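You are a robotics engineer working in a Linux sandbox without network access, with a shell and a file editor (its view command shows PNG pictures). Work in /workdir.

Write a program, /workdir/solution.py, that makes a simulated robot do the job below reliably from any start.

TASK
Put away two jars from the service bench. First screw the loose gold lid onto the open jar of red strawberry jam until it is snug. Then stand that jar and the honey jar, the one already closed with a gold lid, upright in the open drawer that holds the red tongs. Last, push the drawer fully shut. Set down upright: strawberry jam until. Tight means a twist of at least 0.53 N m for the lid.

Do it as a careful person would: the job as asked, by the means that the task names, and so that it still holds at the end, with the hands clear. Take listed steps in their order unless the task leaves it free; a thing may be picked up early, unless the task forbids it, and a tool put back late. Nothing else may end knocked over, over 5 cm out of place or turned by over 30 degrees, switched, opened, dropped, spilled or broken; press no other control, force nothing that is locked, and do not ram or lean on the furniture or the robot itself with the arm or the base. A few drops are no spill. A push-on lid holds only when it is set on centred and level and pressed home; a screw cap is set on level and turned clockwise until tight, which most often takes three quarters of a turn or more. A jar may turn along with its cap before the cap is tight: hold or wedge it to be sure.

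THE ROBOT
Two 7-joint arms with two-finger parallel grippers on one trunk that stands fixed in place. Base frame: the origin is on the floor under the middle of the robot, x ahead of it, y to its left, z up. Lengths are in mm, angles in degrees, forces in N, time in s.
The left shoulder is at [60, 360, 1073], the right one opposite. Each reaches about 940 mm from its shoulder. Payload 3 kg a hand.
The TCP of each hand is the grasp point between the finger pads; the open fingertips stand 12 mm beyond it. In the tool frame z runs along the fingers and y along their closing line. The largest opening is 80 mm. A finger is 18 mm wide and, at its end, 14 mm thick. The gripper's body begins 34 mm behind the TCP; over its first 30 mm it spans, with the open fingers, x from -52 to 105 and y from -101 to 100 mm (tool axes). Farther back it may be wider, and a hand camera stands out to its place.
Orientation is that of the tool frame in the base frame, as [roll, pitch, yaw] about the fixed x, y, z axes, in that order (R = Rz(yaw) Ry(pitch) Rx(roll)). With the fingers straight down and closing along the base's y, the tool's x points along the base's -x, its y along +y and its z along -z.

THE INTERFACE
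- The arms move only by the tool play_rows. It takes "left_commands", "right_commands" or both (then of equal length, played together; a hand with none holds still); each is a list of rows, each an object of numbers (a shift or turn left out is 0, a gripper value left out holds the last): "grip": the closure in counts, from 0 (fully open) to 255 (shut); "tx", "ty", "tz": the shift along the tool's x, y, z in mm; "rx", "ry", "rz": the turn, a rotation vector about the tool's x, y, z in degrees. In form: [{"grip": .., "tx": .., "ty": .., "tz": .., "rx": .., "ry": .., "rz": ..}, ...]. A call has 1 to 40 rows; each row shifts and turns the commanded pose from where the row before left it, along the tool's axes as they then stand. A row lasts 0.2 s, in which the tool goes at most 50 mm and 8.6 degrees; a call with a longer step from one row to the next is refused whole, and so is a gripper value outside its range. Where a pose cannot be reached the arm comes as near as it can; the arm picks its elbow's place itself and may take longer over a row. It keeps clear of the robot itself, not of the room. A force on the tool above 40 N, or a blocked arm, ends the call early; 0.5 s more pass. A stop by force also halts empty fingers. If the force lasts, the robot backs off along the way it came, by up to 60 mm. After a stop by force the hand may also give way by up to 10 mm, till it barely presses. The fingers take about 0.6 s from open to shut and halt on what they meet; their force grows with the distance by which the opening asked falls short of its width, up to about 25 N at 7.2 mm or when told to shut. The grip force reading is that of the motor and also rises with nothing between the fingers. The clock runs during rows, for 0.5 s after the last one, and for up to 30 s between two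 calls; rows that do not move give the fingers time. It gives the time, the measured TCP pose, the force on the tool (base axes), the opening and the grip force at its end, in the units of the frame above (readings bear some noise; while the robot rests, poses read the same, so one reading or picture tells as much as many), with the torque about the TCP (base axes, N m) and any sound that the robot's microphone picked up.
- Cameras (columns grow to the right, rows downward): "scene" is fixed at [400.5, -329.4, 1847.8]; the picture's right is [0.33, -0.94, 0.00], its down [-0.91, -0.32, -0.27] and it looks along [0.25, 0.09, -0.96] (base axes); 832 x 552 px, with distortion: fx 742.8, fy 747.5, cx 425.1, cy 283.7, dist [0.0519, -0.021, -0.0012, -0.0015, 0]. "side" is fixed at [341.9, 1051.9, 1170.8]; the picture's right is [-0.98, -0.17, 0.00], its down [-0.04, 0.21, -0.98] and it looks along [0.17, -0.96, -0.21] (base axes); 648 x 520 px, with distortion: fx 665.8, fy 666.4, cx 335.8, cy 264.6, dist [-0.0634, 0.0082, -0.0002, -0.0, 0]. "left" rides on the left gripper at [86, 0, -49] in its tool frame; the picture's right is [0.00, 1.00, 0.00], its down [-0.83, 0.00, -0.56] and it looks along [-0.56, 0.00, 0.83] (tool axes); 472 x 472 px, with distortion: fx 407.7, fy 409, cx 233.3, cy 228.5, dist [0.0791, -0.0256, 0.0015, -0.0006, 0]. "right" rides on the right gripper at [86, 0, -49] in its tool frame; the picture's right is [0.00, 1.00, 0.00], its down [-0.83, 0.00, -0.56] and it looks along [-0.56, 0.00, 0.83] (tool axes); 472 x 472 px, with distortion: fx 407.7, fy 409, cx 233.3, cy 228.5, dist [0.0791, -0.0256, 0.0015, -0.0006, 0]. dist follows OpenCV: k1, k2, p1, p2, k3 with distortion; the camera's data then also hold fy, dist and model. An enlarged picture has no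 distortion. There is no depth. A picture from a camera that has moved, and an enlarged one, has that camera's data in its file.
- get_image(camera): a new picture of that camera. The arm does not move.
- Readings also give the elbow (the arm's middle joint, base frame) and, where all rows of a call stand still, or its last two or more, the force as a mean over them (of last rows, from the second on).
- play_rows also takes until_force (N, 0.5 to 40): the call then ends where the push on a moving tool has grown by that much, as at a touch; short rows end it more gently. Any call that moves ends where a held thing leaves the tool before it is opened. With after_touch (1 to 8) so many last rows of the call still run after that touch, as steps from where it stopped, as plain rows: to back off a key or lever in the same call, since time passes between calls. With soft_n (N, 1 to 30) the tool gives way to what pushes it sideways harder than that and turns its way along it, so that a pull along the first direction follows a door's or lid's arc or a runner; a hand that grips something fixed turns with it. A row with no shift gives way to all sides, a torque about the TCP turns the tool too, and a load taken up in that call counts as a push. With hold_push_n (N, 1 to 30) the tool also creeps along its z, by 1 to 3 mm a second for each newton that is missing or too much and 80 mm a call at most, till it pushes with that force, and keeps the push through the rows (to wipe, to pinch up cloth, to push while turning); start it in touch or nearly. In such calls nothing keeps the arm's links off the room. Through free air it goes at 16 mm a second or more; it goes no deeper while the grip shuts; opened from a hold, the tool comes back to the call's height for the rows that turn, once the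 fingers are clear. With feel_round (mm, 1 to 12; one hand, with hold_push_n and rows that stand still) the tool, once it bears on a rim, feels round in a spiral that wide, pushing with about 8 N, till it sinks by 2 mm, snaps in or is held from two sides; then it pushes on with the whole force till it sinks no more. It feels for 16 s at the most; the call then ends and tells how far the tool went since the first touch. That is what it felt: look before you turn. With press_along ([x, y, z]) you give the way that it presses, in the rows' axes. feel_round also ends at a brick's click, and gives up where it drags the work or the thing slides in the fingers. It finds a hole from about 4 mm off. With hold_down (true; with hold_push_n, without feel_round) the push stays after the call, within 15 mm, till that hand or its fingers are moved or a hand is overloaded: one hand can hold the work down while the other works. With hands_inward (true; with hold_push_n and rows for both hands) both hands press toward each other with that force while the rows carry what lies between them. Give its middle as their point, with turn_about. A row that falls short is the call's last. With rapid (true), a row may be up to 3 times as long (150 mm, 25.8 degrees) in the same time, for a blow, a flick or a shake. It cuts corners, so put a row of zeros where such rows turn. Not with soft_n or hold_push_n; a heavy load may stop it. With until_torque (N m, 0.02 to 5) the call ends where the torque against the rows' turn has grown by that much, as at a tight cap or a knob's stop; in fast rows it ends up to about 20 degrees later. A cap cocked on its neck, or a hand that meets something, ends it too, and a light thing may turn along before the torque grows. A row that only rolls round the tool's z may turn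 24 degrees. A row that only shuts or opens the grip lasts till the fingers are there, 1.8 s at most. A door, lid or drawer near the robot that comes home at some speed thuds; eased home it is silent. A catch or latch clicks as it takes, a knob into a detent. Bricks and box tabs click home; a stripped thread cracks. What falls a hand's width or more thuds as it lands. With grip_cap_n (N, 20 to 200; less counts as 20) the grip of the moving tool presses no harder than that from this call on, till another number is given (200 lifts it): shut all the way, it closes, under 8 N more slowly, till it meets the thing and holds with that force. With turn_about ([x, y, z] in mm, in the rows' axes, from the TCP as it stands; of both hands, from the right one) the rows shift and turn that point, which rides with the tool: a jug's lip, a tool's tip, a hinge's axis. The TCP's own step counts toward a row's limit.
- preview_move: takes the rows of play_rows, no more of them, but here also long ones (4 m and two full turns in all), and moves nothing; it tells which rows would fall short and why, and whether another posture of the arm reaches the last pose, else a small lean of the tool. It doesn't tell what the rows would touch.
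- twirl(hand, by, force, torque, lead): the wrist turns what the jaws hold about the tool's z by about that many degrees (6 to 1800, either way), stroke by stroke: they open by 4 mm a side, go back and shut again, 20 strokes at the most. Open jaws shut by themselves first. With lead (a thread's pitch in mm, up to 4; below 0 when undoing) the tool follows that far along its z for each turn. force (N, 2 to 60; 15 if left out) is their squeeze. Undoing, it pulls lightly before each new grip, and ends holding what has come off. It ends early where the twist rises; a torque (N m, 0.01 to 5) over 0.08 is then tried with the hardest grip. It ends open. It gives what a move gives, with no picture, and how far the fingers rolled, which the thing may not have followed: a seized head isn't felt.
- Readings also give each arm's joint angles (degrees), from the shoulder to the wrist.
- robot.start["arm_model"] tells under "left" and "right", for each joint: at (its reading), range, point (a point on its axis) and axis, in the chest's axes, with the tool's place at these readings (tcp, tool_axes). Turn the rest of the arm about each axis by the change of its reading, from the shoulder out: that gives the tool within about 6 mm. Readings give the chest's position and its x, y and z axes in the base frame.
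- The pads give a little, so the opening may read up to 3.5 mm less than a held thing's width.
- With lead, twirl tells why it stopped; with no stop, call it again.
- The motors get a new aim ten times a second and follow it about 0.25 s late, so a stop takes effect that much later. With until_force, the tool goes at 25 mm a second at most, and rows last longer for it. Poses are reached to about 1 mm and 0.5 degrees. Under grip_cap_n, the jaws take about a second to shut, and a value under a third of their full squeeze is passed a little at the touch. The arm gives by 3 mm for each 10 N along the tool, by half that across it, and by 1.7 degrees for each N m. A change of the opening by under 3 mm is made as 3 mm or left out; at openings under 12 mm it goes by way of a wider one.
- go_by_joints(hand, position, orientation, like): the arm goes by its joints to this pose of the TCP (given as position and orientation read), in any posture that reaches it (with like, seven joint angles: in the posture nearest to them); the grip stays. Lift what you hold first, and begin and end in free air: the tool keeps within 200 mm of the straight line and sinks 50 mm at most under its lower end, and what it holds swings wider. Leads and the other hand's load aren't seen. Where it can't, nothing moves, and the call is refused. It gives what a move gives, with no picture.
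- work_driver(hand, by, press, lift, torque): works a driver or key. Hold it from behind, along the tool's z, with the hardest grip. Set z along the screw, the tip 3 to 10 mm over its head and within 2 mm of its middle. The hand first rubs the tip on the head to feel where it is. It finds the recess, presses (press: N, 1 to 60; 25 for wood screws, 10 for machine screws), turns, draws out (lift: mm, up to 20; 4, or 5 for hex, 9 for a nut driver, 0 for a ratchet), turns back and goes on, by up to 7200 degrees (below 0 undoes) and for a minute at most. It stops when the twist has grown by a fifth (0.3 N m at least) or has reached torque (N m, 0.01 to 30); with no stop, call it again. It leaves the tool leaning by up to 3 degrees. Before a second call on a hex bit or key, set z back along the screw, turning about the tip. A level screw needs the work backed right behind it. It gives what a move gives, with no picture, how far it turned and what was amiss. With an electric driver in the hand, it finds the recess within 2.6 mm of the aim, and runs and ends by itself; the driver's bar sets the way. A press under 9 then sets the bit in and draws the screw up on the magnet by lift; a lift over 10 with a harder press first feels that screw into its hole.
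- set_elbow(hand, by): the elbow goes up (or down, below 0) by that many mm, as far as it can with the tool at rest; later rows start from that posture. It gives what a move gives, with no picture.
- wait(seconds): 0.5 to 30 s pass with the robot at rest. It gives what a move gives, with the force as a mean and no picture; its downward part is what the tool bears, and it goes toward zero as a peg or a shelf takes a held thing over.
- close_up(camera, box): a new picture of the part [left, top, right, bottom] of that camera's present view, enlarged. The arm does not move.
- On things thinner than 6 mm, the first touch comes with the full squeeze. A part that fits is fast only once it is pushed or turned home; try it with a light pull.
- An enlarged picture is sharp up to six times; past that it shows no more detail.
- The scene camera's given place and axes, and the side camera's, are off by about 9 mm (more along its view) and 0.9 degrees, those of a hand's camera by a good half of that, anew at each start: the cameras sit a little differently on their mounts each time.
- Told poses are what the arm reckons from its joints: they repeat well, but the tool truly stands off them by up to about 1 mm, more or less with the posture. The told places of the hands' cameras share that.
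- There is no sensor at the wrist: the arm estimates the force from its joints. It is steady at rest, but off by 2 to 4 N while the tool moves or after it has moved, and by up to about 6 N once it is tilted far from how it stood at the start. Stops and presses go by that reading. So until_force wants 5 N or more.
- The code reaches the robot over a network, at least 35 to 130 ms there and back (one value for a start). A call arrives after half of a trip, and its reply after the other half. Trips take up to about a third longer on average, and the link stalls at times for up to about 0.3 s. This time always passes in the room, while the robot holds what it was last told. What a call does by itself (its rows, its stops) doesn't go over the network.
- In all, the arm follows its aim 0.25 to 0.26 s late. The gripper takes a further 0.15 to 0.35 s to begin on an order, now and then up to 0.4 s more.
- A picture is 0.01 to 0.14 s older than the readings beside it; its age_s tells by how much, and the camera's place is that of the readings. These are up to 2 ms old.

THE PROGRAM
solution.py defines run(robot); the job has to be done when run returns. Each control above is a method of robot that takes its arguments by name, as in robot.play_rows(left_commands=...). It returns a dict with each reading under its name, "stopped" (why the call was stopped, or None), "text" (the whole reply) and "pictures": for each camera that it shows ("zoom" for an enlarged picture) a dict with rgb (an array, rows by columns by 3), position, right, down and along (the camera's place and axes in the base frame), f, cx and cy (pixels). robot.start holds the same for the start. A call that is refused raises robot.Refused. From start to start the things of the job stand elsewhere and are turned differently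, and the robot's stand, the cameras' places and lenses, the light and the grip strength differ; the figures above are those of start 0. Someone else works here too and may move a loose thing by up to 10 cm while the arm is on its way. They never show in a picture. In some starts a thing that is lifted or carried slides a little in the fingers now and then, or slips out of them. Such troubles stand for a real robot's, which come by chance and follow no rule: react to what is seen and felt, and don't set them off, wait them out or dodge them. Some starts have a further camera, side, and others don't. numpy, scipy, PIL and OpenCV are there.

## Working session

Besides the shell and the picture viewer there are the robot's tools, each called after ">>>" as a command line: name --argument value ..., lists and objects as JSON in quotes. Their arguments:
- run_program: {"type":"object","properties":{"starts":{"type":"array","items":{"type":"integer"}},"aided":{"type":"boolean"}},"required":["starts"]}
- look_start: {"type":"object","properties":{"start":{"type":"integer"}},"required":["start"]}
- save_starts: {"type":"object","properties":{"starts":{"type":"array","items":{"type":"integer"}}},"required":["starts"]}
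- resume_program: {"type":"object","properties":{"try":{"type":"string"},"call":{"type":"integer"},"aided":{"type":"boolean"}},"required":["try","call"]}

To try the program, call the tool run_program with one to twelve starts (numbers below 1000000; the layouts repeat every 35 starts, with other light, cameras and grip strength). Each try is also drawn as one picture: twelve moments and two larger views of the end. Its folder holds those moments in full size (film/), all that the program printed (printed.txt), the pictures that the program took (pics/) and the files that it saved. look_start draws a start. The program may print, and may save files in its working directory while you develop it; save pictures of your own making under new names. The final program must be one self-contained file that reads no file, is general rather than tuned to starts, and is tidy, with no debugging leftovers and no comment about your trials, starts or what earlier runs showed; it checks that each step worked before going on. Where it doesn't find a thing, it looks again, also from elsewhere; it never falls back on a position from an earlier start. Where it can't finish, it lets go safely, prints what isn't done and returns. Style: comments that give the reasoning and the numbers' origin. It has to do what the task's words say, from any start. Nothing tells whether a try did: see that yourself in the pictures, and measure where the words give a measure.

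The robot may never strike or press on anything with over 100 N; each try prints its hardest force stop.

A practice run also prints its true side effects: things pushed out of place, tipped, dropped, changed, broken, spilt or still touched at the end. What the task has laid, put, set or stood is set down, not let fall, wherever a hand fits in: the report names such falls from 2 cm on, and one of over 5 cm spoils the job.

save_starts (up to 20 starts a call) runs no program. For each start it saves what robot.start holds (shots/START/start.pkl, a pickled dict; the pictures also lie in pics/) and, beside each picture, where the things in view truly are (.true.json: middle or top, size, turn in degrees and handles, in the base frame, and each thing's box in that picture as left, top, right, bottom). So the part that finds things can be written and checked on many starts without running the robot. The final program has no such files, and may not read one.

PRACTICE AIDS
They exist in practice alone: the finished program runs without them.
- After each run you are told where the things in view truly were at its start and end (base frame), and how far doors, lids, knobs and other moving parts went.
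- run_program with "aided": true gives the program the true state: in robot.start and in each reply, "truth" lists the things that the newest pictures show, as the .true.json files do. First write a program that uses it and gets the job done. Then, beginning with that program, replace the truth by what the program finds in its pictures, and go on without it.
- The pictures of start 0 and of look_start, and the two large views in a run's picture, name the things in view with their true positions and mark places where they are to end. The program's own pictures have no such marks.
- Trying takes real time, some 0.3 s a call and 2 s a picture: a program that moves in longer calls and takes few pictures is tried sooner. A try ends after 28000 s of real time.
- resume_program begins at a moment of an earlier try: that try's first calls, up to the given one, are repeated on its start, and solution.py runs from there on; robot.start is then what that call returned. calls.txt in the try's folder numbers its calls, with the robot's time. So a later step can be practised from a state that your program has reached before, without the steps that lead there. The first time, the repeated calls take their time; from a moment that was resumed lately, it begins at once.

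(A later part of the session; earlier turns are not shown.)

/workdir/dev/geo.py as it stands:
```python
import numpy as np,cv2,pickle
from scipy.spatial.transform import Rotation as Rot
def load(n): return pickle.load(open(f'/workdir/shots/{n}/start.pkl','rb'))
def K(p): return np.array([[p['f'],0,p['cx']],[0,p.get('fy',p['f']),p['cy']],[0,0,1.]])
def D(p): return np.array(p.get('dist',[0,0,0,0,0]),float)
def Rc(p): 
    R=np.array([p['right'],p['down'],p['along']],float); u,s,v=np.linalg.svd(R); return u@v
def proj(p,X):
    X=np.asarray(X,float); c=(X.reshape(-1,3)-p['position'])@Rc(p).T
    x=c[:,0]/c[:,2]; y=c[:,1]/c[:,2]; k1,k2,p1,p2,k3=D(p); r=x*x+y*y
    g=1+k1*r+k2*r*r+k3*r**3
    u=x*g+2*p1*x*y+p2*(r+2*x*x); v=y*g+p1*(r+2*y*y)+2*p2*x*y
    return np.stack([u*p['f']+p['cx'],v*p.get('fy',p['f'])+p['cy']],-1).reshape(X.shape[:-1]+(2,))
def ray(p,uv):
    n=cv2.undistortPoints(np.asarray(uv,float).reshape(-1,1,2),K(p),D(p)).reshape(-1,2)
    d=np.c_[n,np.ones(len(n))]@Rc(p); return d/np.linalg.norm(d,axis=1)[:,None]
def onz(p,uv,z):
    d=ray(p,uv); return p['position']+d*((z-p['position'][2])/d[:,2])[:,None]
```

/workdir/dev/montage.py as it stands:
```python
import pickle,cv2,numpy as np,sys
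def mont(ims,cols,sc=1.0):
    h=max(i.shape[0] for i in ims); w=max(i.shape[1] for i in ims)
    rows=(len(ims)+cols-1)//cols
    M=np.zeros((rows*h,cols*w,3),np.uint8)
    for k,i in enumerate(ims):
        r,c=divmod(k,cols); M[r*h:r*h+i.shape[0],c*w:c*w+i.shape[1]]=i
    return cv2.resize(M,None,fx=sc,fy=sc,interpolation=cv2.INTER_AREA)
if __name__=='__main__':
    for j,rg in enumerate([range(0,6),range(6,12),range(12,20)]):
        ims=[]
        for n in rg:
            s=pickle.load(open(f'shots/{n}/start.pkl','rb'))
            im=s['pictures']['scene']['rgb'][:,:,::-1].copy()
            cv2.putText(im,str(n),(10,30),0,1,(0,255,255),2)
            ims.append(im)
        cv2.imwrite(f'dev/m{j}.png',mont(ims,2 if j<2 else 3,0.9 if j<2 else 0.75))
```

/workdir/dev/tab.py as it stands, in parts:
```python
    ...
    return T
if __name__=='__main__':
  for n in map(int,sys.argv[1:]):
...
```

```bash
cd /workdir; ls runs/003_start1 runs/003_start1/pics | head -70; cut -c1-330 runs/003_start1/printed.txt | grep -v '^left_\|^chest\|^\[{' ; cat runs/003_start1/calls.txt | head -8
```

```text
runs/003_start1:
calls.txt
film
film.png
pics
printed.txt
shots.pkl
solution.py

runs/003_start1/pics:
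000_left.json
000_left.png
000_right.json
000_right.png
000_scene.json
000_scene.png
000_side.json
000_side.png
003_right.json
003_right.png
006_right.json
006_right.png
008_right.json
008_right.png
011_right.json
011_right.png
013_right.json
013_right.png
016_right.json
016_right.png
019_right.json
019_right.png
022_right.json
022_right.png
024_right.json
024_right.png
028_right.json
028_right.png
031_right.json
031_right.png
033_right.json
033_right.png
035_right.json
035_right.png
036_side.json
036_side.png
038_right.json
038_right.png
041_right.json
041_right.png
047_right.json
047_right.png
053_right.json
053_right.png
059_right.json
059_right.png
060_side.json
060_side.png
move [ 450  420 1200] | t 1.8 [449.4, 420.4, 1199.7] [-179.9, 0.0, 180.0] F [0.9, -0.8, -0.8] T [-0.03, -0.01, 0.13] open 80.0 0.0 q [-0.4, -30.2, -6.7, 129.3, -3.2, 80.7, -5.7]
move [ 500    0 1150] | t 4.3 [500.1, -0.6, 1150.1] [-180.0, 0.0, 179.9] F [1.3, 0.1, 1.2] T [-0.09, 0.06, 0.06] open 80.0 0.0 q [21.8, 1.2, 17.6, 105.4, -0.4, 73.5, 39.5]
time_s: 4.3
right_position: [500.1, -0.6, 1150.1]
right_orientation: [-180.0, 0.0, 179.9]
right_wrist_force: [1.3, 0.1, 1.2]
right_wrist_torque: [-0.09, 0.06, 0.06]
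right_opening: 80.0
right_grip_force: 0.0
right_joint angles: [21.8, 1.2, 17.6, 105.4, -0.4, 73.5, 39.5]
right_elbow: [130.2, -305.0, 1386.9]
right joints allow a turn about the tool's z of: [70.0, -240.0]
head pan, tilt: [1.1, 51.3]
dict_keys(['stopped', 'text', 'time_s', 'left_position', 'left_orientation', 'left_wrist_force', 'left_wrist_torque', 'left_opening', 'left_grip_force', 'left_joint angles', 'left_elbow', 'right_position', 'right_orientation', 'right_wrist_force', 'right_wrist_torque', 'right_opening', 'right_grip_force', 'right_joint angles', '
move [ 480   77 1000] | t 5.9 [479.3, 77.1, 1000.1] [-179.9, 0.0, 179.9] F [1.2, 1.0, 0.1] T [-0.18, 0.03, -0.01] open 80.0 0.0 q [27.2, 14.8, 20.2, 111.0, -6.2, 55.3, 50.4]
move [ 450   77 1000] | t 8.2 [450.5, 77.6, 999.0] [180.0, -25.1, 180.0] F [-0.6, -0.1, 0.6] T [0.08, -0.17, -0.04] open 80.0 0.1 q [23.1, 22.9, 22.8, 99.0, 9.2, 77.9, 42.2]
move [ 480   77 1000] | t 11.2 [480.3, 76.8, 1000.4] [-180.0, 0.0, -89.8] F [0.6, 0.7, 1.2] T [-0.1, 0.03, 0.05] open 80.0 0.0 q [16.6, 16.2, 31.6, 110.9, -10.2, 55.7, -37.3]
move [480  77 900] | t 13.2 [479.9, 77.7, 900.7] [180.0, 0.1, -90.0] F [0.3, 1.7, 0.7] T [-0.23, 0.0, 0.05] open 80.0 0.0 q [19.3, 25.3, 28.1, 114.4, -16.8, 44.1, -32.7]
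move [480  77 900] | t 16.3 [480.2, 76.2, 899.9] [179.9, 0.1, 179.8] F [0.7, 1.6, -1.1] T [-0.22, 0.04, 0.1] open 80.0 0.0 q [33.5, 23.0, 13.0, 114.9, -7.5, 42.8, 51.2]
move [ 480   77 1100] | t 18.1 [479.9, 77.8, 1099.3] [179.9, 0.1, -180.0] F [0.3, 1.7, -1.4] T [-0.19, 0.0, -0.04] open 80.0 0.1 q [32.1, 9.3, 15.0, 102.8, -2.6, 68.1, 48.0]
move [ 615  -60 1100] | t 20.5 [614.1, -58.8, 1100.0] [-179.7, -0.2, -179.9] F [0.9, 0.2, 0.5] T [-0.1, 0.08, 0.04] open 80.0 0.0 q [21.5, 13.7, 7.9, 96.3, -2.2, 70.4, 29.9]
move [615 -60 960] | t 22.6 [615.8, -61.1, 959.3] [179.8, 0.2, -180.0] F [-0.2, 0.8, -1.0] T [-0.23, 0.05, 0.0] open 80.0 0.1 q [21.4, 21.0, 7.4, 107.4, -3.3, 51.6, 30.4]
move [615 -60 925] | t 23.6 [615.1, -59.3, 925.7] [-179.7, -0.2, 180.0] F [2.7, 0.0, -0.6] T [0.03, 0.29, 0.14] open 80.0 0.1 q [21.8, 24.1, 7.2, 107.9, -4.1, 48.5, 31.1]
STOP stopped in row 1 (right hand): the force on the tool changed by as much as was asked; the commanded pose now lies on the row's line, as far along as the tool got
move [615 -60 905] | t 25.1 [615.3, -60.1, 912.4] [-179.8, -0.2, 180.0] F [1.6, 1.5, 0.8] T [-0.06, 0.06, 0.0] open 80.0 0.1 q [21.8, 25.3, 7.0, 108.4, -4.2, 46.9, 31.1]
time_s: 25.1
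right_position: [615.3, -60.1, 912.4]
right_orientation: [-179.8, -0.2, 180.0]
right_wrist_force: [1.6, 1.5, 0.8]
right_wrist_torque: [-0.06, 0.06, 0.0]
right_opening: 80.0
right_grip_force: 0.1
right_joint angles: [21.8, 25.3, 7.0, 108.4, -4.2, 46.9, 31.1]
right_elbow: [249.8, -273.1, 1324.0]
right joints allow a turn about the tool's z of: [120.0, -270.0]
head pan, tilt: [1.1, 51.3]
stopped in row 1 (right hand): the force on the tool changed by as much as was asked; the commanded pose now lies on the row's line, as far along as the tool got
move [615.  -60.  915.4] | t 25.8 [615.3, -60.1, 915.5] [-179.7, -0.2, 180.0] F [1.4, 1.2, -0.4] T [-0.17, 0.15, -0.01] open 80.0 0.1 q [21.9, 25.0, 7.1, 108.3, -4.2, 47.3, 31.2]
grip 255 | t 27.5 [615.2, -60.0, 915.5] [-179.7, -0.2, 180.0] F [1.4, 1.1, -0.4] T [-0.16, 0.15, -0.01] open 60.2 39.3 q [21.9, 25.0, 7.1, 108.3, -4.2, 47.3, 31.2]
time_s: 27.5
right_position: [615.2, -60.0, 915.5]
right_orientation: [-179.7, -0.2, 180.0]
right_wrist_force: [1.4, 1.1, -0.4]
right_mean force: [1.47, 1.17, -0.33]
right_wrist_torque: [-0.16, 0.15, -0.01]
right_opening: 60.2
right_grip_force: 39.3
right_joint angles: [21.9, 25.0, 7.1, 108.3, -4.2, 47.3, 31.2]
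right_elbow: [249.0, -273.0, 1325.0]
right joints allow a turn about the tool's z of: [120.0, -270.0]
head pan, tilt: [1.1, 51.3]
move [ 615  -60 1060] | t 28.9 [614.4, -60.8, 1059.5] [-179.7, -0.3, 180.0] F [1.0, 1.3, -0.8] T [-0.27, 0.02, -0.04] open 60.2 39.3 q [21.2, 15.0, 7.9, 100.5, -2.4, 65.1, 29.9]
move [ 690 -199 1060] | t 30.3 [690.3, -198.6, 1060.0] [-179.8, -0.2, 180.0] F [-0.4, 2.3, 0.3] T [-0.24, -0.06, -0.04] open 60.2 38.8 q [11.9, 18.6, 2.9, 95.1, -1.1, 66.6, 15.0]
move [ 690 -199 1025] | t 31.3 [689.8, -199.5, 1024.4] [-179.7, -0.3, 180.0] F [1.7, 1.5, 0.0] T [-0.53, 0.1, 0.0] open 60.2 38.9 q [11.9, 20.0, 2.8, 98.3, -1.3, 62.0, 15.2]
STOP stopped in row 1 (right hand): the force on the tool changed by as much as was asked; the commanded pose now lies on the row's line, as far along as the tool got
move [ 690 -199  990] | t 32.9 [689.9, -199.6, 1010.9] [-179.7, -0.2, 180.0] F [1.6, 1.1, -0.2] T [-0.19, 0.02, 0.01] open 60.2 39.2 q [11.9, 20.8, 2.8, 99.3, -1.4, 60.2, 15.2]
time_s: 32.9
right_position: [689.9, -199.6, 1010.9]
right_orientation: [-179.7, -0.2, 180.0]
right_wrist_force: [1.6, 1.1, -0.2]
right_wrist_torque: [-0.19, 0.02, 0.01]
right_opening: 60.2
right_grip_force: 39.2
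right_joint angles: [11.9, 20.8, 2.8, 99.3, -1.4, 60.2, 15.2]
right_elbow: [244.1, -317.1, 1338.9]
right joints allow a turn about the tool's z of: [110.0, -250.0]
head pan, tilt: [1.1, 51.3]
stopped in row 1 (right hand): the force on the tool changed by as much as was asked; the commanded pose now lies on the row's line, as far along as the tool got
turn | t 35.3 [689.8, -199.5, 1010.2] [-179.6, 0.3, 89.8] F [-0.1, 0.0, 6.3] T [-0.14, 0.43, 0.11] open 60.2 38.9 q [22.1, 21.2, -8.8, 99.1, 3.4, 60.5, 102.4]
grip 0 | t 37.0 [689.8, -199.5, 1010.2] [-179.6, 0.3, 89.7] F [0.5, 1.2, 1.0] T [-0.2, 0.08, 0.07] open 80.0 0.1 q [22.0, 21.2, -8.8, 99.0, 3.4, 60.5, 102.4]
grip 255 | t 40.0 [689.6, -199.5, 1007.4] [-179.7, -0.2, 180.0] F [1.2, 1.7, -0.8] T [-0.18, 0.08, 0.1] open 59.5 38.9 q [11.7, 21.0, 3.0, 99.6, -1.5, 59.7, 15.2]
turn | t 42.3 [690.3, -199.7, 1006.6] [-179.8, 0.0, 90.0] F [-4.0, -0.9, 9.5] T [-0.27, 0.05, 0.03] open 59.5 38.8 q [21.9, 21.3, -8.6, 99.4, 3.7, 59.7, 101.9]
grip 0 | t 43.8 [690.2, -199.7, 1006.6] [-179.8, 0.0, 89.9] F [-0.7, 1.5, 0.2] T [-0.24, -0.05, 0.0] open 79.4 0.1 q [21.9, 21.2, -8.6, 99.6, 3.7, 59.6, 102.0]
grip 255 | t 46.9 [690.1, -200.1, 1001.6] [-179.9, -0.1, 180.0] F [0.2, 0.3, -1.7] T [-0.16, 0.01, -0.02] open 60.8 39.3 q [11.4, 21.3, 3.2, 100.0, -1.4, 58.9, 15.1]
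turn | t 49.2 [690.6, -198.7, 1000.9] [180.0, -0.1, 90.1] F [-1.0, 0.6, 9.3] T [-0.17, 0.05, 0.11] open 60.8 39.3 q [22.0, 21.6, -8.7, 99.9, 3.8, 58.7, 101.8]
grip 0 | t 50.9 [690.5, -198.8, 1000.8] [180.0, 0.0, 90.1] F [0.8, 0.9, 1.1] T [-0.15, 0.1, 0.12] open 79.7 0.0 q [22.0, 21.6, -8.6, 100.0, 3.7, 58.7, 101.9]
grip 255 | t 54.1 [689.5, -199.1, 996.9] [-180.0, 0.0, -179.9] F [1.1, 2.6, 2.8] T [-0.22, 0.11, 0.03] open 59.8 39.2 q [11.3, 21.5, 3.4, 100.5, -1.4, 58.1, 15.1]
time_s: 83.3
right_position: [689.4, -198.9, 997.1]
right_orientation: [-179.9, -0.4, 179.7]
right_wrist_force: [1.0, 1.5, 0.7]
right_mean force: [0.92, 1.35, 0.62]
right_wrist_torque: [-0.3, 0.08, 0.0]
right_opening: 75.8
right_grip_force: 0.0
right_joint angles: [11.1, 21.7, 3.7, 100.1, -1.6, 58.7, 15.6]
right_elbow: [249.2, -317.9, 1336.1]
head pan, tilt: [1.1, 51.3]
fingers rolled: 360.0
strokes: 4
1 1.8 s play_rows
2 4.3 s play_rows
3 4.3 s get_image
4 5.9 s play_rows
5 6.0 s get_image
6 8.2 s play_rows
7 8.3 s get_image
8 11.2 s play_rows
```

View /workdir/runs/003_start1/film.png

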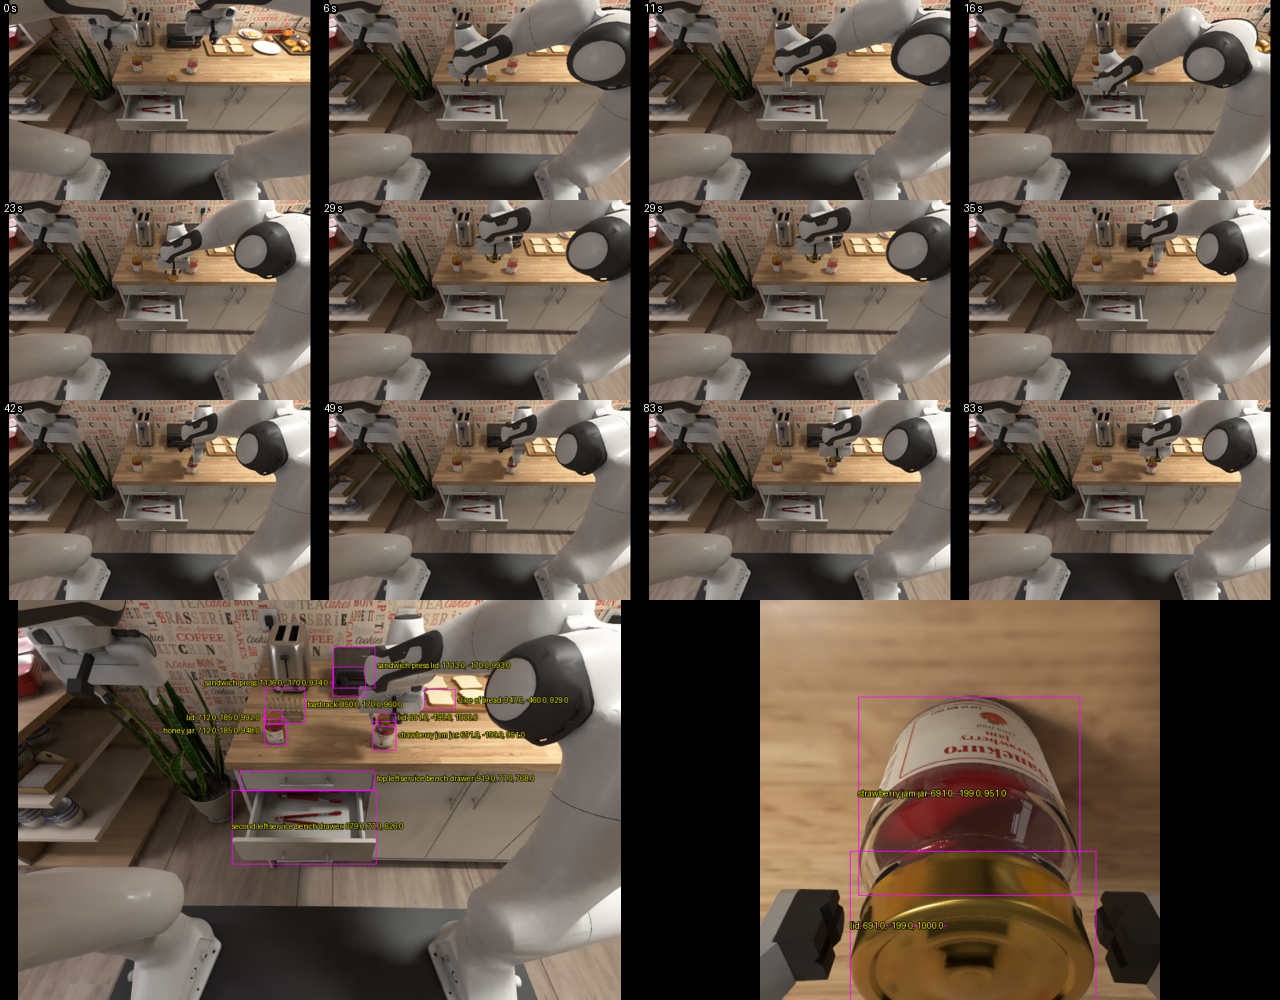

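```bash
cd /workdir; python3 - <<'E'
import sys; sys.path.insert(0,'/workdir/dev')
from geo import *
from montage import mont
S=pickle.load(open('runs/003_start1/shots.pkl','rb'))
ims=[]
for s in S:
    tr=s['state'].get('truth',[])
    print(s['tag'],[(t['name'][:5],t['centre'],t['yaw'],t['tilt'],t['foot_top_z']) for t in tr if t['name'][:3] in('str','lid') and t['centre'][1]<100])
    if s['cam']=='right':
        im=s['pic']['rgb'][:,:,::-1].copy(); cv2.putText(im,s['tag'],(5,20),0,.6,(0,255,255),2); ims.append(im)
print(S[0]['state'].keys()); print({k:v for k,v in S[0]['pic'].items() if k!='rgb'})
cv2.imwrite('dev/a.png',mont(ims[:15],4,0.9))
E
grep -n -B3 -A3 'time_s: 83.3' runs/003_start1/printed.txt | cut -c1-300
```

```text
d0 [('straw', [690.0, -199.0, 951.0], -80.0, 0, [900.0, 1003.0]), ('lid', [615.0, -60.0, 907.0], -90.0, 0, [900.0, 914.0])]
d1 [('straw', [690.0, -199.0, 951.0], -80.0, 0, [900.0, 1003.0]), ('lid', [615.0, -60.0, 907.0], -90.0, 0, [900.0, 914.0])]
d2 [('straw', [690.0, -199.0, 951.0], -80.0, 0, [900.0, 1003.0]), ('lid', [615.0, -60.0, 907.0], -90.0, 0, [900.0, 914.0])]
d3 [('straw', [690.0, -199.0, 951.0], -80.0, 0, [900.0, 1003.0]), ('lid', [615.0, -60.0, 907.0], -90.0, 0, [900.0, 914.0])]
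d4 [('straw', [690.0, -199.0, 951.0], -80.0, 0, [900.0, 1003.0]), ('lid', [615.0, -60.0, 907.0], -90.0, 0, [900.0, 914.0])]
d5 [('straw', [690.0, -199.0, 951.0], -80.0, 0, [900.0, 1003.0]), ('lid', [615.0, -60.0, 907.0], -90.0, 0, [900.0, 914.0])]
l0 [('straw', [690.0, -199.0, 951.0], -80.0, 0, [900.0, 1003.0]), ('lid', [615.0, -60.0, 907.0], -90.0, 0, [900.0, 914.0])]
l1 [('straw', [690.0, -199.0, 951.0], -80.0, 0, [900.0, 1003.0]), ('lid', [615.0, -60.0, 907.0], -90.0, 0, [900.0, 914.0])]
l2 [('straw', [690.0, -199.0, 951.0], -80.0, 0, [900.0, 1003.0]), ('lid', [615.0, -60.0, 907.0], -90.0, 0, [900.0, 914.0])]
l3 [('straw', [690.0, -199.0, 951.0], -80.0, 0, [900.0, 1003.0]), ('lid', [615.0, -60.0, 907.0], -90.0, 0, [900.0, 914.0])]
l4 [('straw', [690.0, -199.0, 951.0], -80.0, 0, [900.0, 1003.0]), ('lid', [614.0, -61.0, 1051.0], -90.0, 0, [1044.0, 1058.0])]
j0 [('straw', [690.0, -199.0, 951.0], -80.0, 0, [900.0, 1003.0]), ('lid', [690.0, -198.0, 1051.0], -90.0, 0, [1044.0, 1059.0])]
j1 [('straw', [690.0, -199.0, 951.0], -80.0, 0, [900.0, 1003.0]), ('lid', [689.0, -199.0, 1016.0], -90.0, 0, [1009.0, 1023.0])]
j1 [('straw', [690.0, -199.0, 951.0], -80.0, 0, [900.0, 1003.0]), ('lid', [689.0, -199.0, 1016.0], -90.0, 0, [1009.0, 1023.0])]
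j2 [('straw', [690.0, -199.0, 951.0], -80.0, 0, [900.0, 1003.0]), ('lid', [690.0, -199.0, 1003.0], -90.0, 0, [995.0, 1010.0])]
t [('straw', [690.0, -199.0, 952.0], -90.0, 0, [900.0, 1003.0]), ('lid', [690.0, -199.0, 1002.0], 180.0, 0, [995.0, 1009.0])]
t [('straw', [690.0, -200.0, 952.0], -100.0, 0, [900.0, 1003.0]), ('lid', [690.0, -200.0, 1001.0], 90.0, 0, [994.0, 1008.0])]
t [('straw', [690.0, -198.0, 951.0], -117.0, 0, [900.0, 1003.0]), ('lid', [690.0, -199.0, 1000.0], 0.0, 0, [993.0, 1007.0])]
t [('straw', [691.0, -199.0, 951.0], -106.0, 0, [900.0, 1003.0]), ('lid', [691.0, -199.0, 1000.0], 0.0, 0, [993.0, 1007.0])]
end [('straw', [691.0, -199.0, 951.0], -106.0, 0, [900.0, 1003.0]), ('lid', [691.0, -199.0, 1000.0], 0.0, 0, [993.0, 1007.0])]
dict_keys(['stopped', 'text', 'taken', 'truth'])
{'position': array([4.1320e+02, 2.0000e-01, 1.1992e+03]), 'right': array([-5.e-04,  1.e+00,  1.e-03]), 'down': array([ 8.271e-01, -2.000e-04,  5.620e-01]), 'along': array([ 0.562 ,  0.001 , -0.8271]), 'f': 407.7, 'cx': 233.3, 'cy': 228.5, 'fy': 409.0, 'dist': array([ 0.0791, -0.0256,  0.0015, -0.0006,  0.    ]), 'model': 'radial', 'age_s': 0.028}
120-[{'name': 'strawberry jam jar', 'centre': [690.0, -198.0, 951.0], 'size': [72.0, 72.0, 103.0], 'yaw': -117.0, 'tilt': 0, 'foot_top_z': [900.0, 1003.0]}, {'name': 'honey jar', 'centre': [712.0, 185.0, 948.0], 'size': [70.0, 70.0, 96.0], 'yaw': -131.0, 'tilt': 0, 'foot_top_z': [900.0, 996.0]}, {'n
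121-grip 0 | t 50.9 [690.5, -198.8, 1000.8] [180.0, 0.0, 90.1] F [0.8, 0.9, 1.1] T [-0.15, 0.1, 0.12] open 79.7 0.0 q [22.0, 21.6, -8.6, 100.0, 3.7, 58.7, 101.9]
122-grip 255 | t 54.1 [689.5, -199.1, 996.9] [-180.0, 0.0, -179.9] F [1.1, 2.6, 2.8] T [-0.22, 0.11, 0.03] open 59.8 39.2 q [11.3, 21.5, 3.4, 100.5, -1.4, 58.1, 15.1]
123:time_s: 83.3
124-left_position: [449.4, 420.4, 1199.7]
125-left_orientation: [-180.0, 0.0, 180.0]
126-left_wrist_force: [-0.2, -0.9, -1.4]
```

View /workdir/dev/a.png

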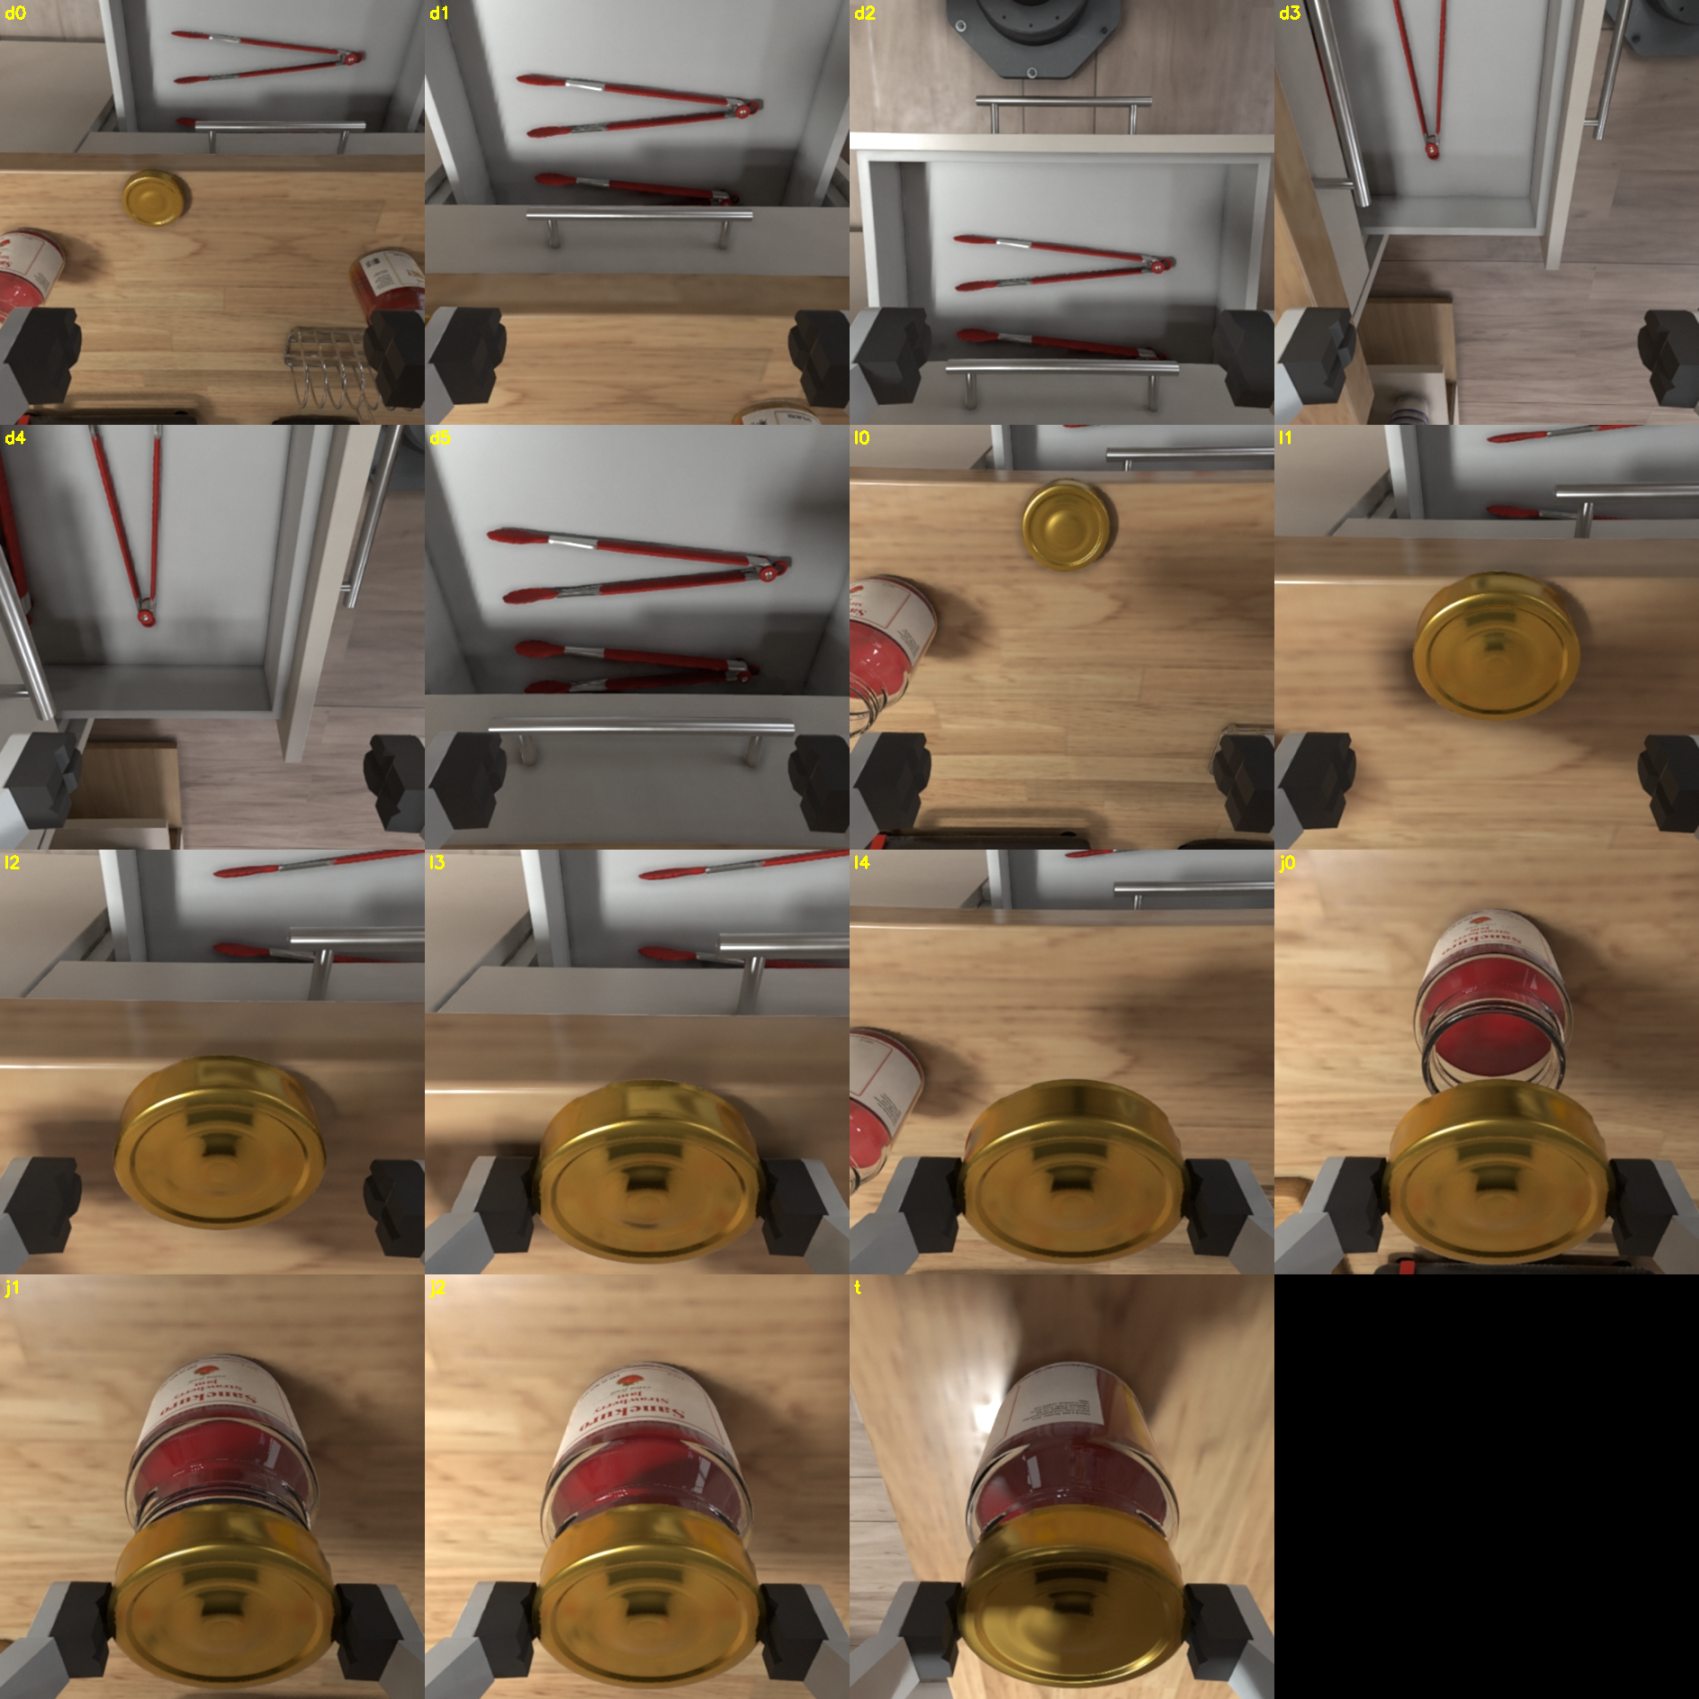

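```bash
cd /workdir; cat > dev/ba0.py <<'E'
import sys; sys.path.insert(0,'/workdir/dev')
from geo import *
from scipy.optimize import least_squares
S=pickle.load(open('/workdir/runs/003_start1/shots.pkl','rb'))
P=[s['pic'] for s in S if s['cam']=='right']; tags=[s['tag'] for s in S if s['cam']=='right']
def fix(p,e):
    q=dict(p); R=Rc(p); q['position']=p['position']+R.T@e[:3]; R2=Rot.from_rotvec(e[3:6],degrees=True).as_matrix().T@R
    q['right'],q['down'],q['along']=R2; return q
if __name__=='__main__':
    for t in ['d2','d3','d4','d1']:
        p=P[tags.index(t)]
        im=cv2.resize(p['rgb'][:,:,::-1],None,fx=2,fy=2,interpolation=cv2.INTER_CUBIC)
        for k in range(0,472,50):
            cv2.line(im,(2*k,0),(2*k,8),(0,255,255)); cv2.putText(im,str(k),(2*k,20),0,.4,(0,255,255)); cv2.line(im,(0,2*k),(8,2*k),(0,255,255)); cv2.putText(im,str(k),(10,2*k+4),0,.4,(0,255,255))
        cv2.imwrite(f'/workdir/dev/{t}.png',im)
    cv2.imwrite('/workdir/dev/a.png',np.hstack([cv2.imread(f'/workdir/dev/{t}.png') for t in ['d2','d3']]))
E
python3 dev/ba0.py
```

```text
(no output)
```

View /workdir/dev/a.png

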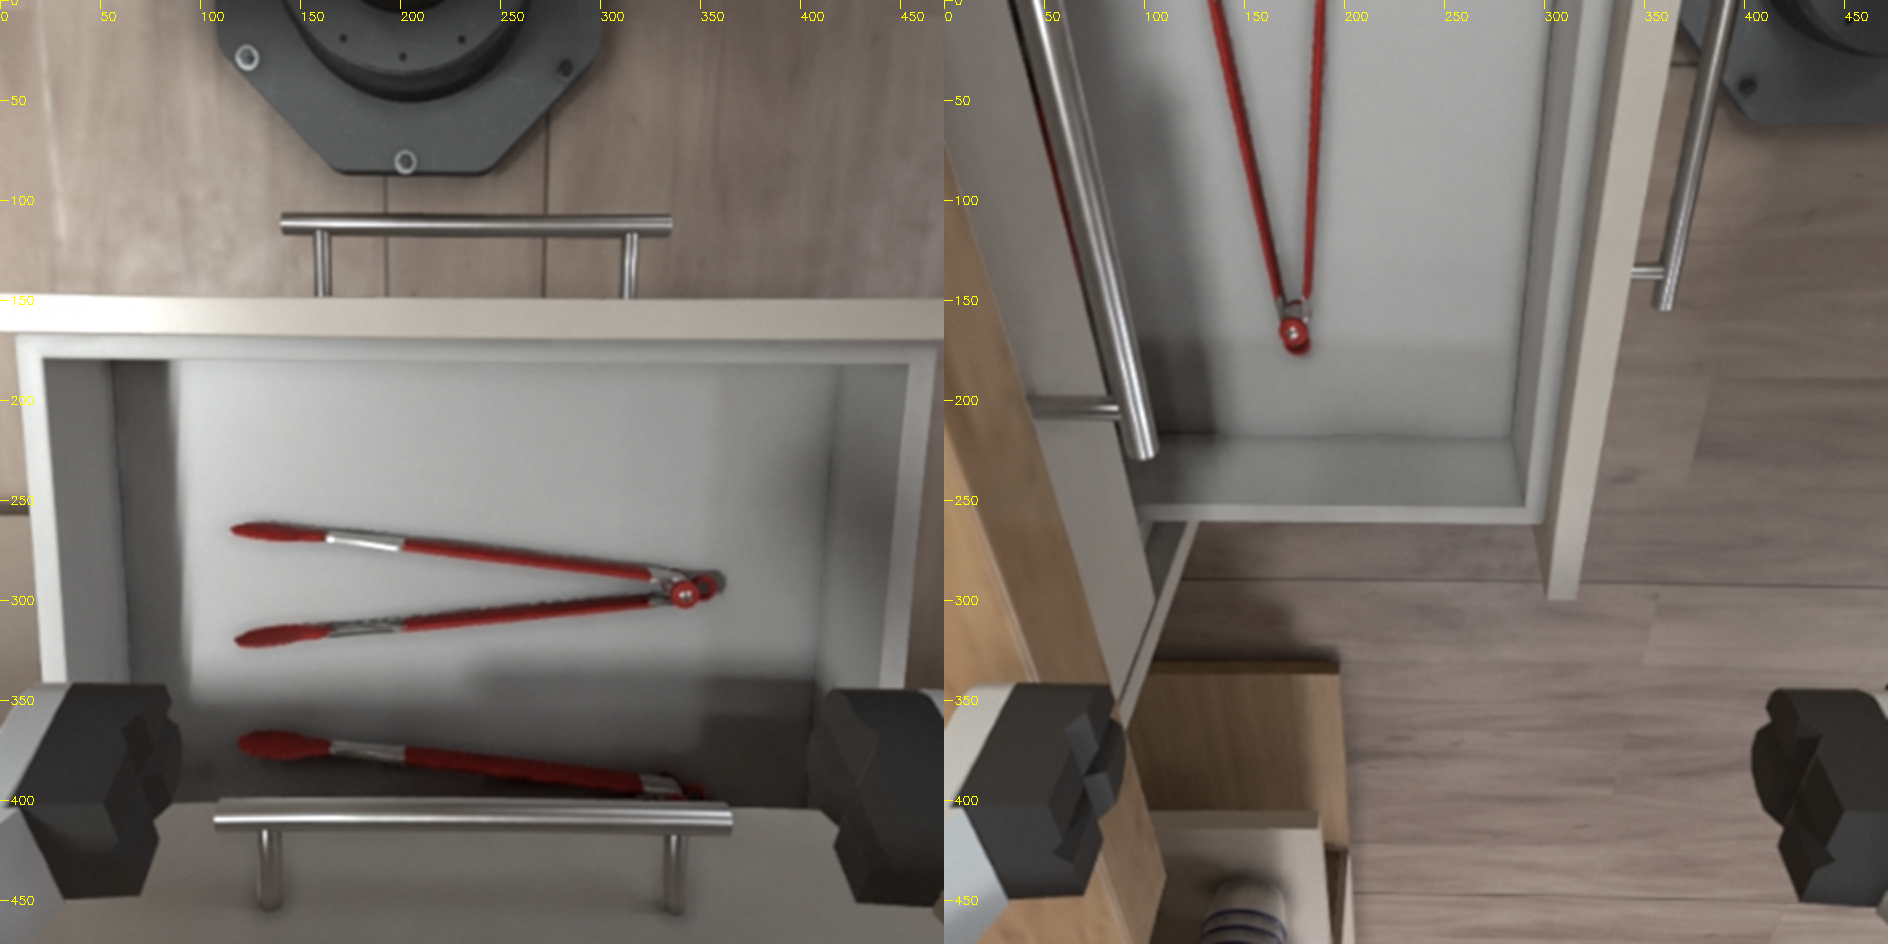

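```bash
cd /workdir; cat > dev/ba1.py <<'E'
from ba0 import *
g=lambda t:P[tags.index(t)]
names='L Wi zw xi Wo xo zf Wp zp xp0 xp1 tx ty tz xe xt zt'.split()
x0=np.r_[np.zeros(6),[100,185,680,415,197,403,585,225,715,385,403,520,200,600,603,625,718]]
def res(x):
    e=x[:6]; L,Wi,zw,xi,Wo,xo,zf,Wp,zp,xp0,xp1,tx,ty,tz,xe,xt,zt=x[6:]; r=[]
    def pt(t,uv,X,s=2): r.extend(proj(fix(g(t),e),X)-(np.array(uv)+.5)/s+.5)
    def ln(t,uv,A,B,s=2):
        q=fix(g(t),e); d=ray(q,[(np.array(uv)+.5)/s-.5])[0]; n=np.cross(np.array(A)-q['position'],np.array(B)-q['position']); r.append(407*d@n/np.linalg.norm(n))
    pt('d2',(282,223),[350,77-L,645]); pt('d2',(671,226),[350,77+L,645]); pt('d2',(215,818),[590,77-L,787]); pt('d2',(732,822),[590,77+L,787])
    pt('d2',(42,358),[xi,77-Wi,zw]); pt('d2',(909,364),[xi,77+Wi,zw]); pt('d2',(685,594),[tx,ty,tz])
    for uv in[(111,365),(130,680)]: ln('d2',uv,[400,77-Wi,zf],[600,77-Wi,zf])
    for uv in[(839,368),(815,680)]: ln('d2',uv,[400,77+Wi,zf],[600,77+Wi,zf])
    for uv in[(17,336),(42,680)]: ln('d2',uv,[400,77-Wo,zw],[600,77-Wo,zw])
    for uv in[(938,343),(906,680)]: ln('d2',uv,[400,77+Wo,zw],[600,77+Wo,zw])
    for uv in[(0,294),(940,300)]: ln('d2',uv,[xp0,0,zp],[xp0,100,zp])
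    for uv in[(10,332),(940,340)]: ln('d2',uv,[xp1,0,zp],[xp1,100,zp])
    for uv in[(190,803),(800,808)]: ln('d2',uv,[xt,0,zt],[xt,100,zt])
    pt('d3',(721,309),[350,77+L,645]); pt('d3',(199,457),[590,77+L,787]); pt('d3',(582,506),[xi,77+Wi,zw]); pt('d3',(601,522),[xo,77+Wo,zw]); pt('d3',(566,438),[xi,77+Wi,zf])
    pt('d3',(605,599),[xp1,77+Wp,zp]); pt('d3',(633,599),[xp0,77+Wp,zp]); pt('d3',(349,334),[tx,ty,tz])
    ln('d3',(210,598),[xt,0,zt],[xt,100,zt]); ln('d3',(92,100),[xt,0,zt],[xt,100,zt])
    ln('d3',(95,680),[xe,0,900],[xe,100,900]); ln('d3',(0,405),[xe,0,900],[xe,100,900])
    pt('l0',(1067-850,524-425),[615,-60,913],.9); pt('l1',(1497-1274,660-425),[615,-60,913],.9); pt('l2',(220,1167-850),[615,-60,913],.9); pt('d0',(153,201),[615,-60,913],.9)
    r.extend(e[:3]/5); r.extend(e[3:]/.5)
    return np.array(r)
o=least_squares(res,x0,loss='soft_l1'); print(o.x[:6].round(2),dict(zip(names,o.x[6:].round(1)))); print(res(o.x).round(1))
q=fix(g('d2'),o.x[:6]); print(onz(q,np.array([(232,530),(236,640),(725,582),(240,745),(700,795)])/2,o.x[12]+10).round())
E
cd dev; python3 ba1.py
```

```text
[-4.27  6.31 -1.34 -0.4  -0.16 -0.33] {'L': np.float64(100.7), 'Wi': np.float64(207.3), 'zw': np.float64(682.9), 'xi': np.float64(418.3), 'Wo': np.float64(219.1), 'xo': np.float64(405.1), 'zf': np.float64(610.0), 'Wp': np.float64(243.0), 'zp': np.float64(720.6), 'xp0': np.float64(389.6), 'xp1': np.float64(405.7), 'tx': np.float64(549.0), 'ty': np.float64(196.1), 'tz': np.float64(641.8), 'xe': np.float64(585.2), 'xt': np.float64(627.9), 'zt': np.float64(715.9)}
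[-0.4  0.1  0.5 -0.1 -0.2 -0.1  0.5  0.3  0.6 -0.2  0.3  0.1  0.6  0.8
  0.  -0.1  0.2  0.2 -0.4  0.2 -0.2 -0.4  0.1 -0.3 -0.1  0.3  0.3 -0.3
 -1.5 -1.  -0.8 -2.3 -0.9  0.2 -0.   0.3  0.9 -0.6 -0.2 -0.1  0.2  0.1
  0.7 -0.7  0.4 -0.3  1.2 -0.8 -1.5  6.2  0.2  0.5  0.3 -0.7 -1.   1.6
 -0.9  1.3 -0.3 -0.8 -0.3 -0.7]
[[519. -63. 620.]
 [586. -63. 620.]
 [548. 225. 620.]
 [652. -62. 620.]
 [681. 216. 620.]]
```

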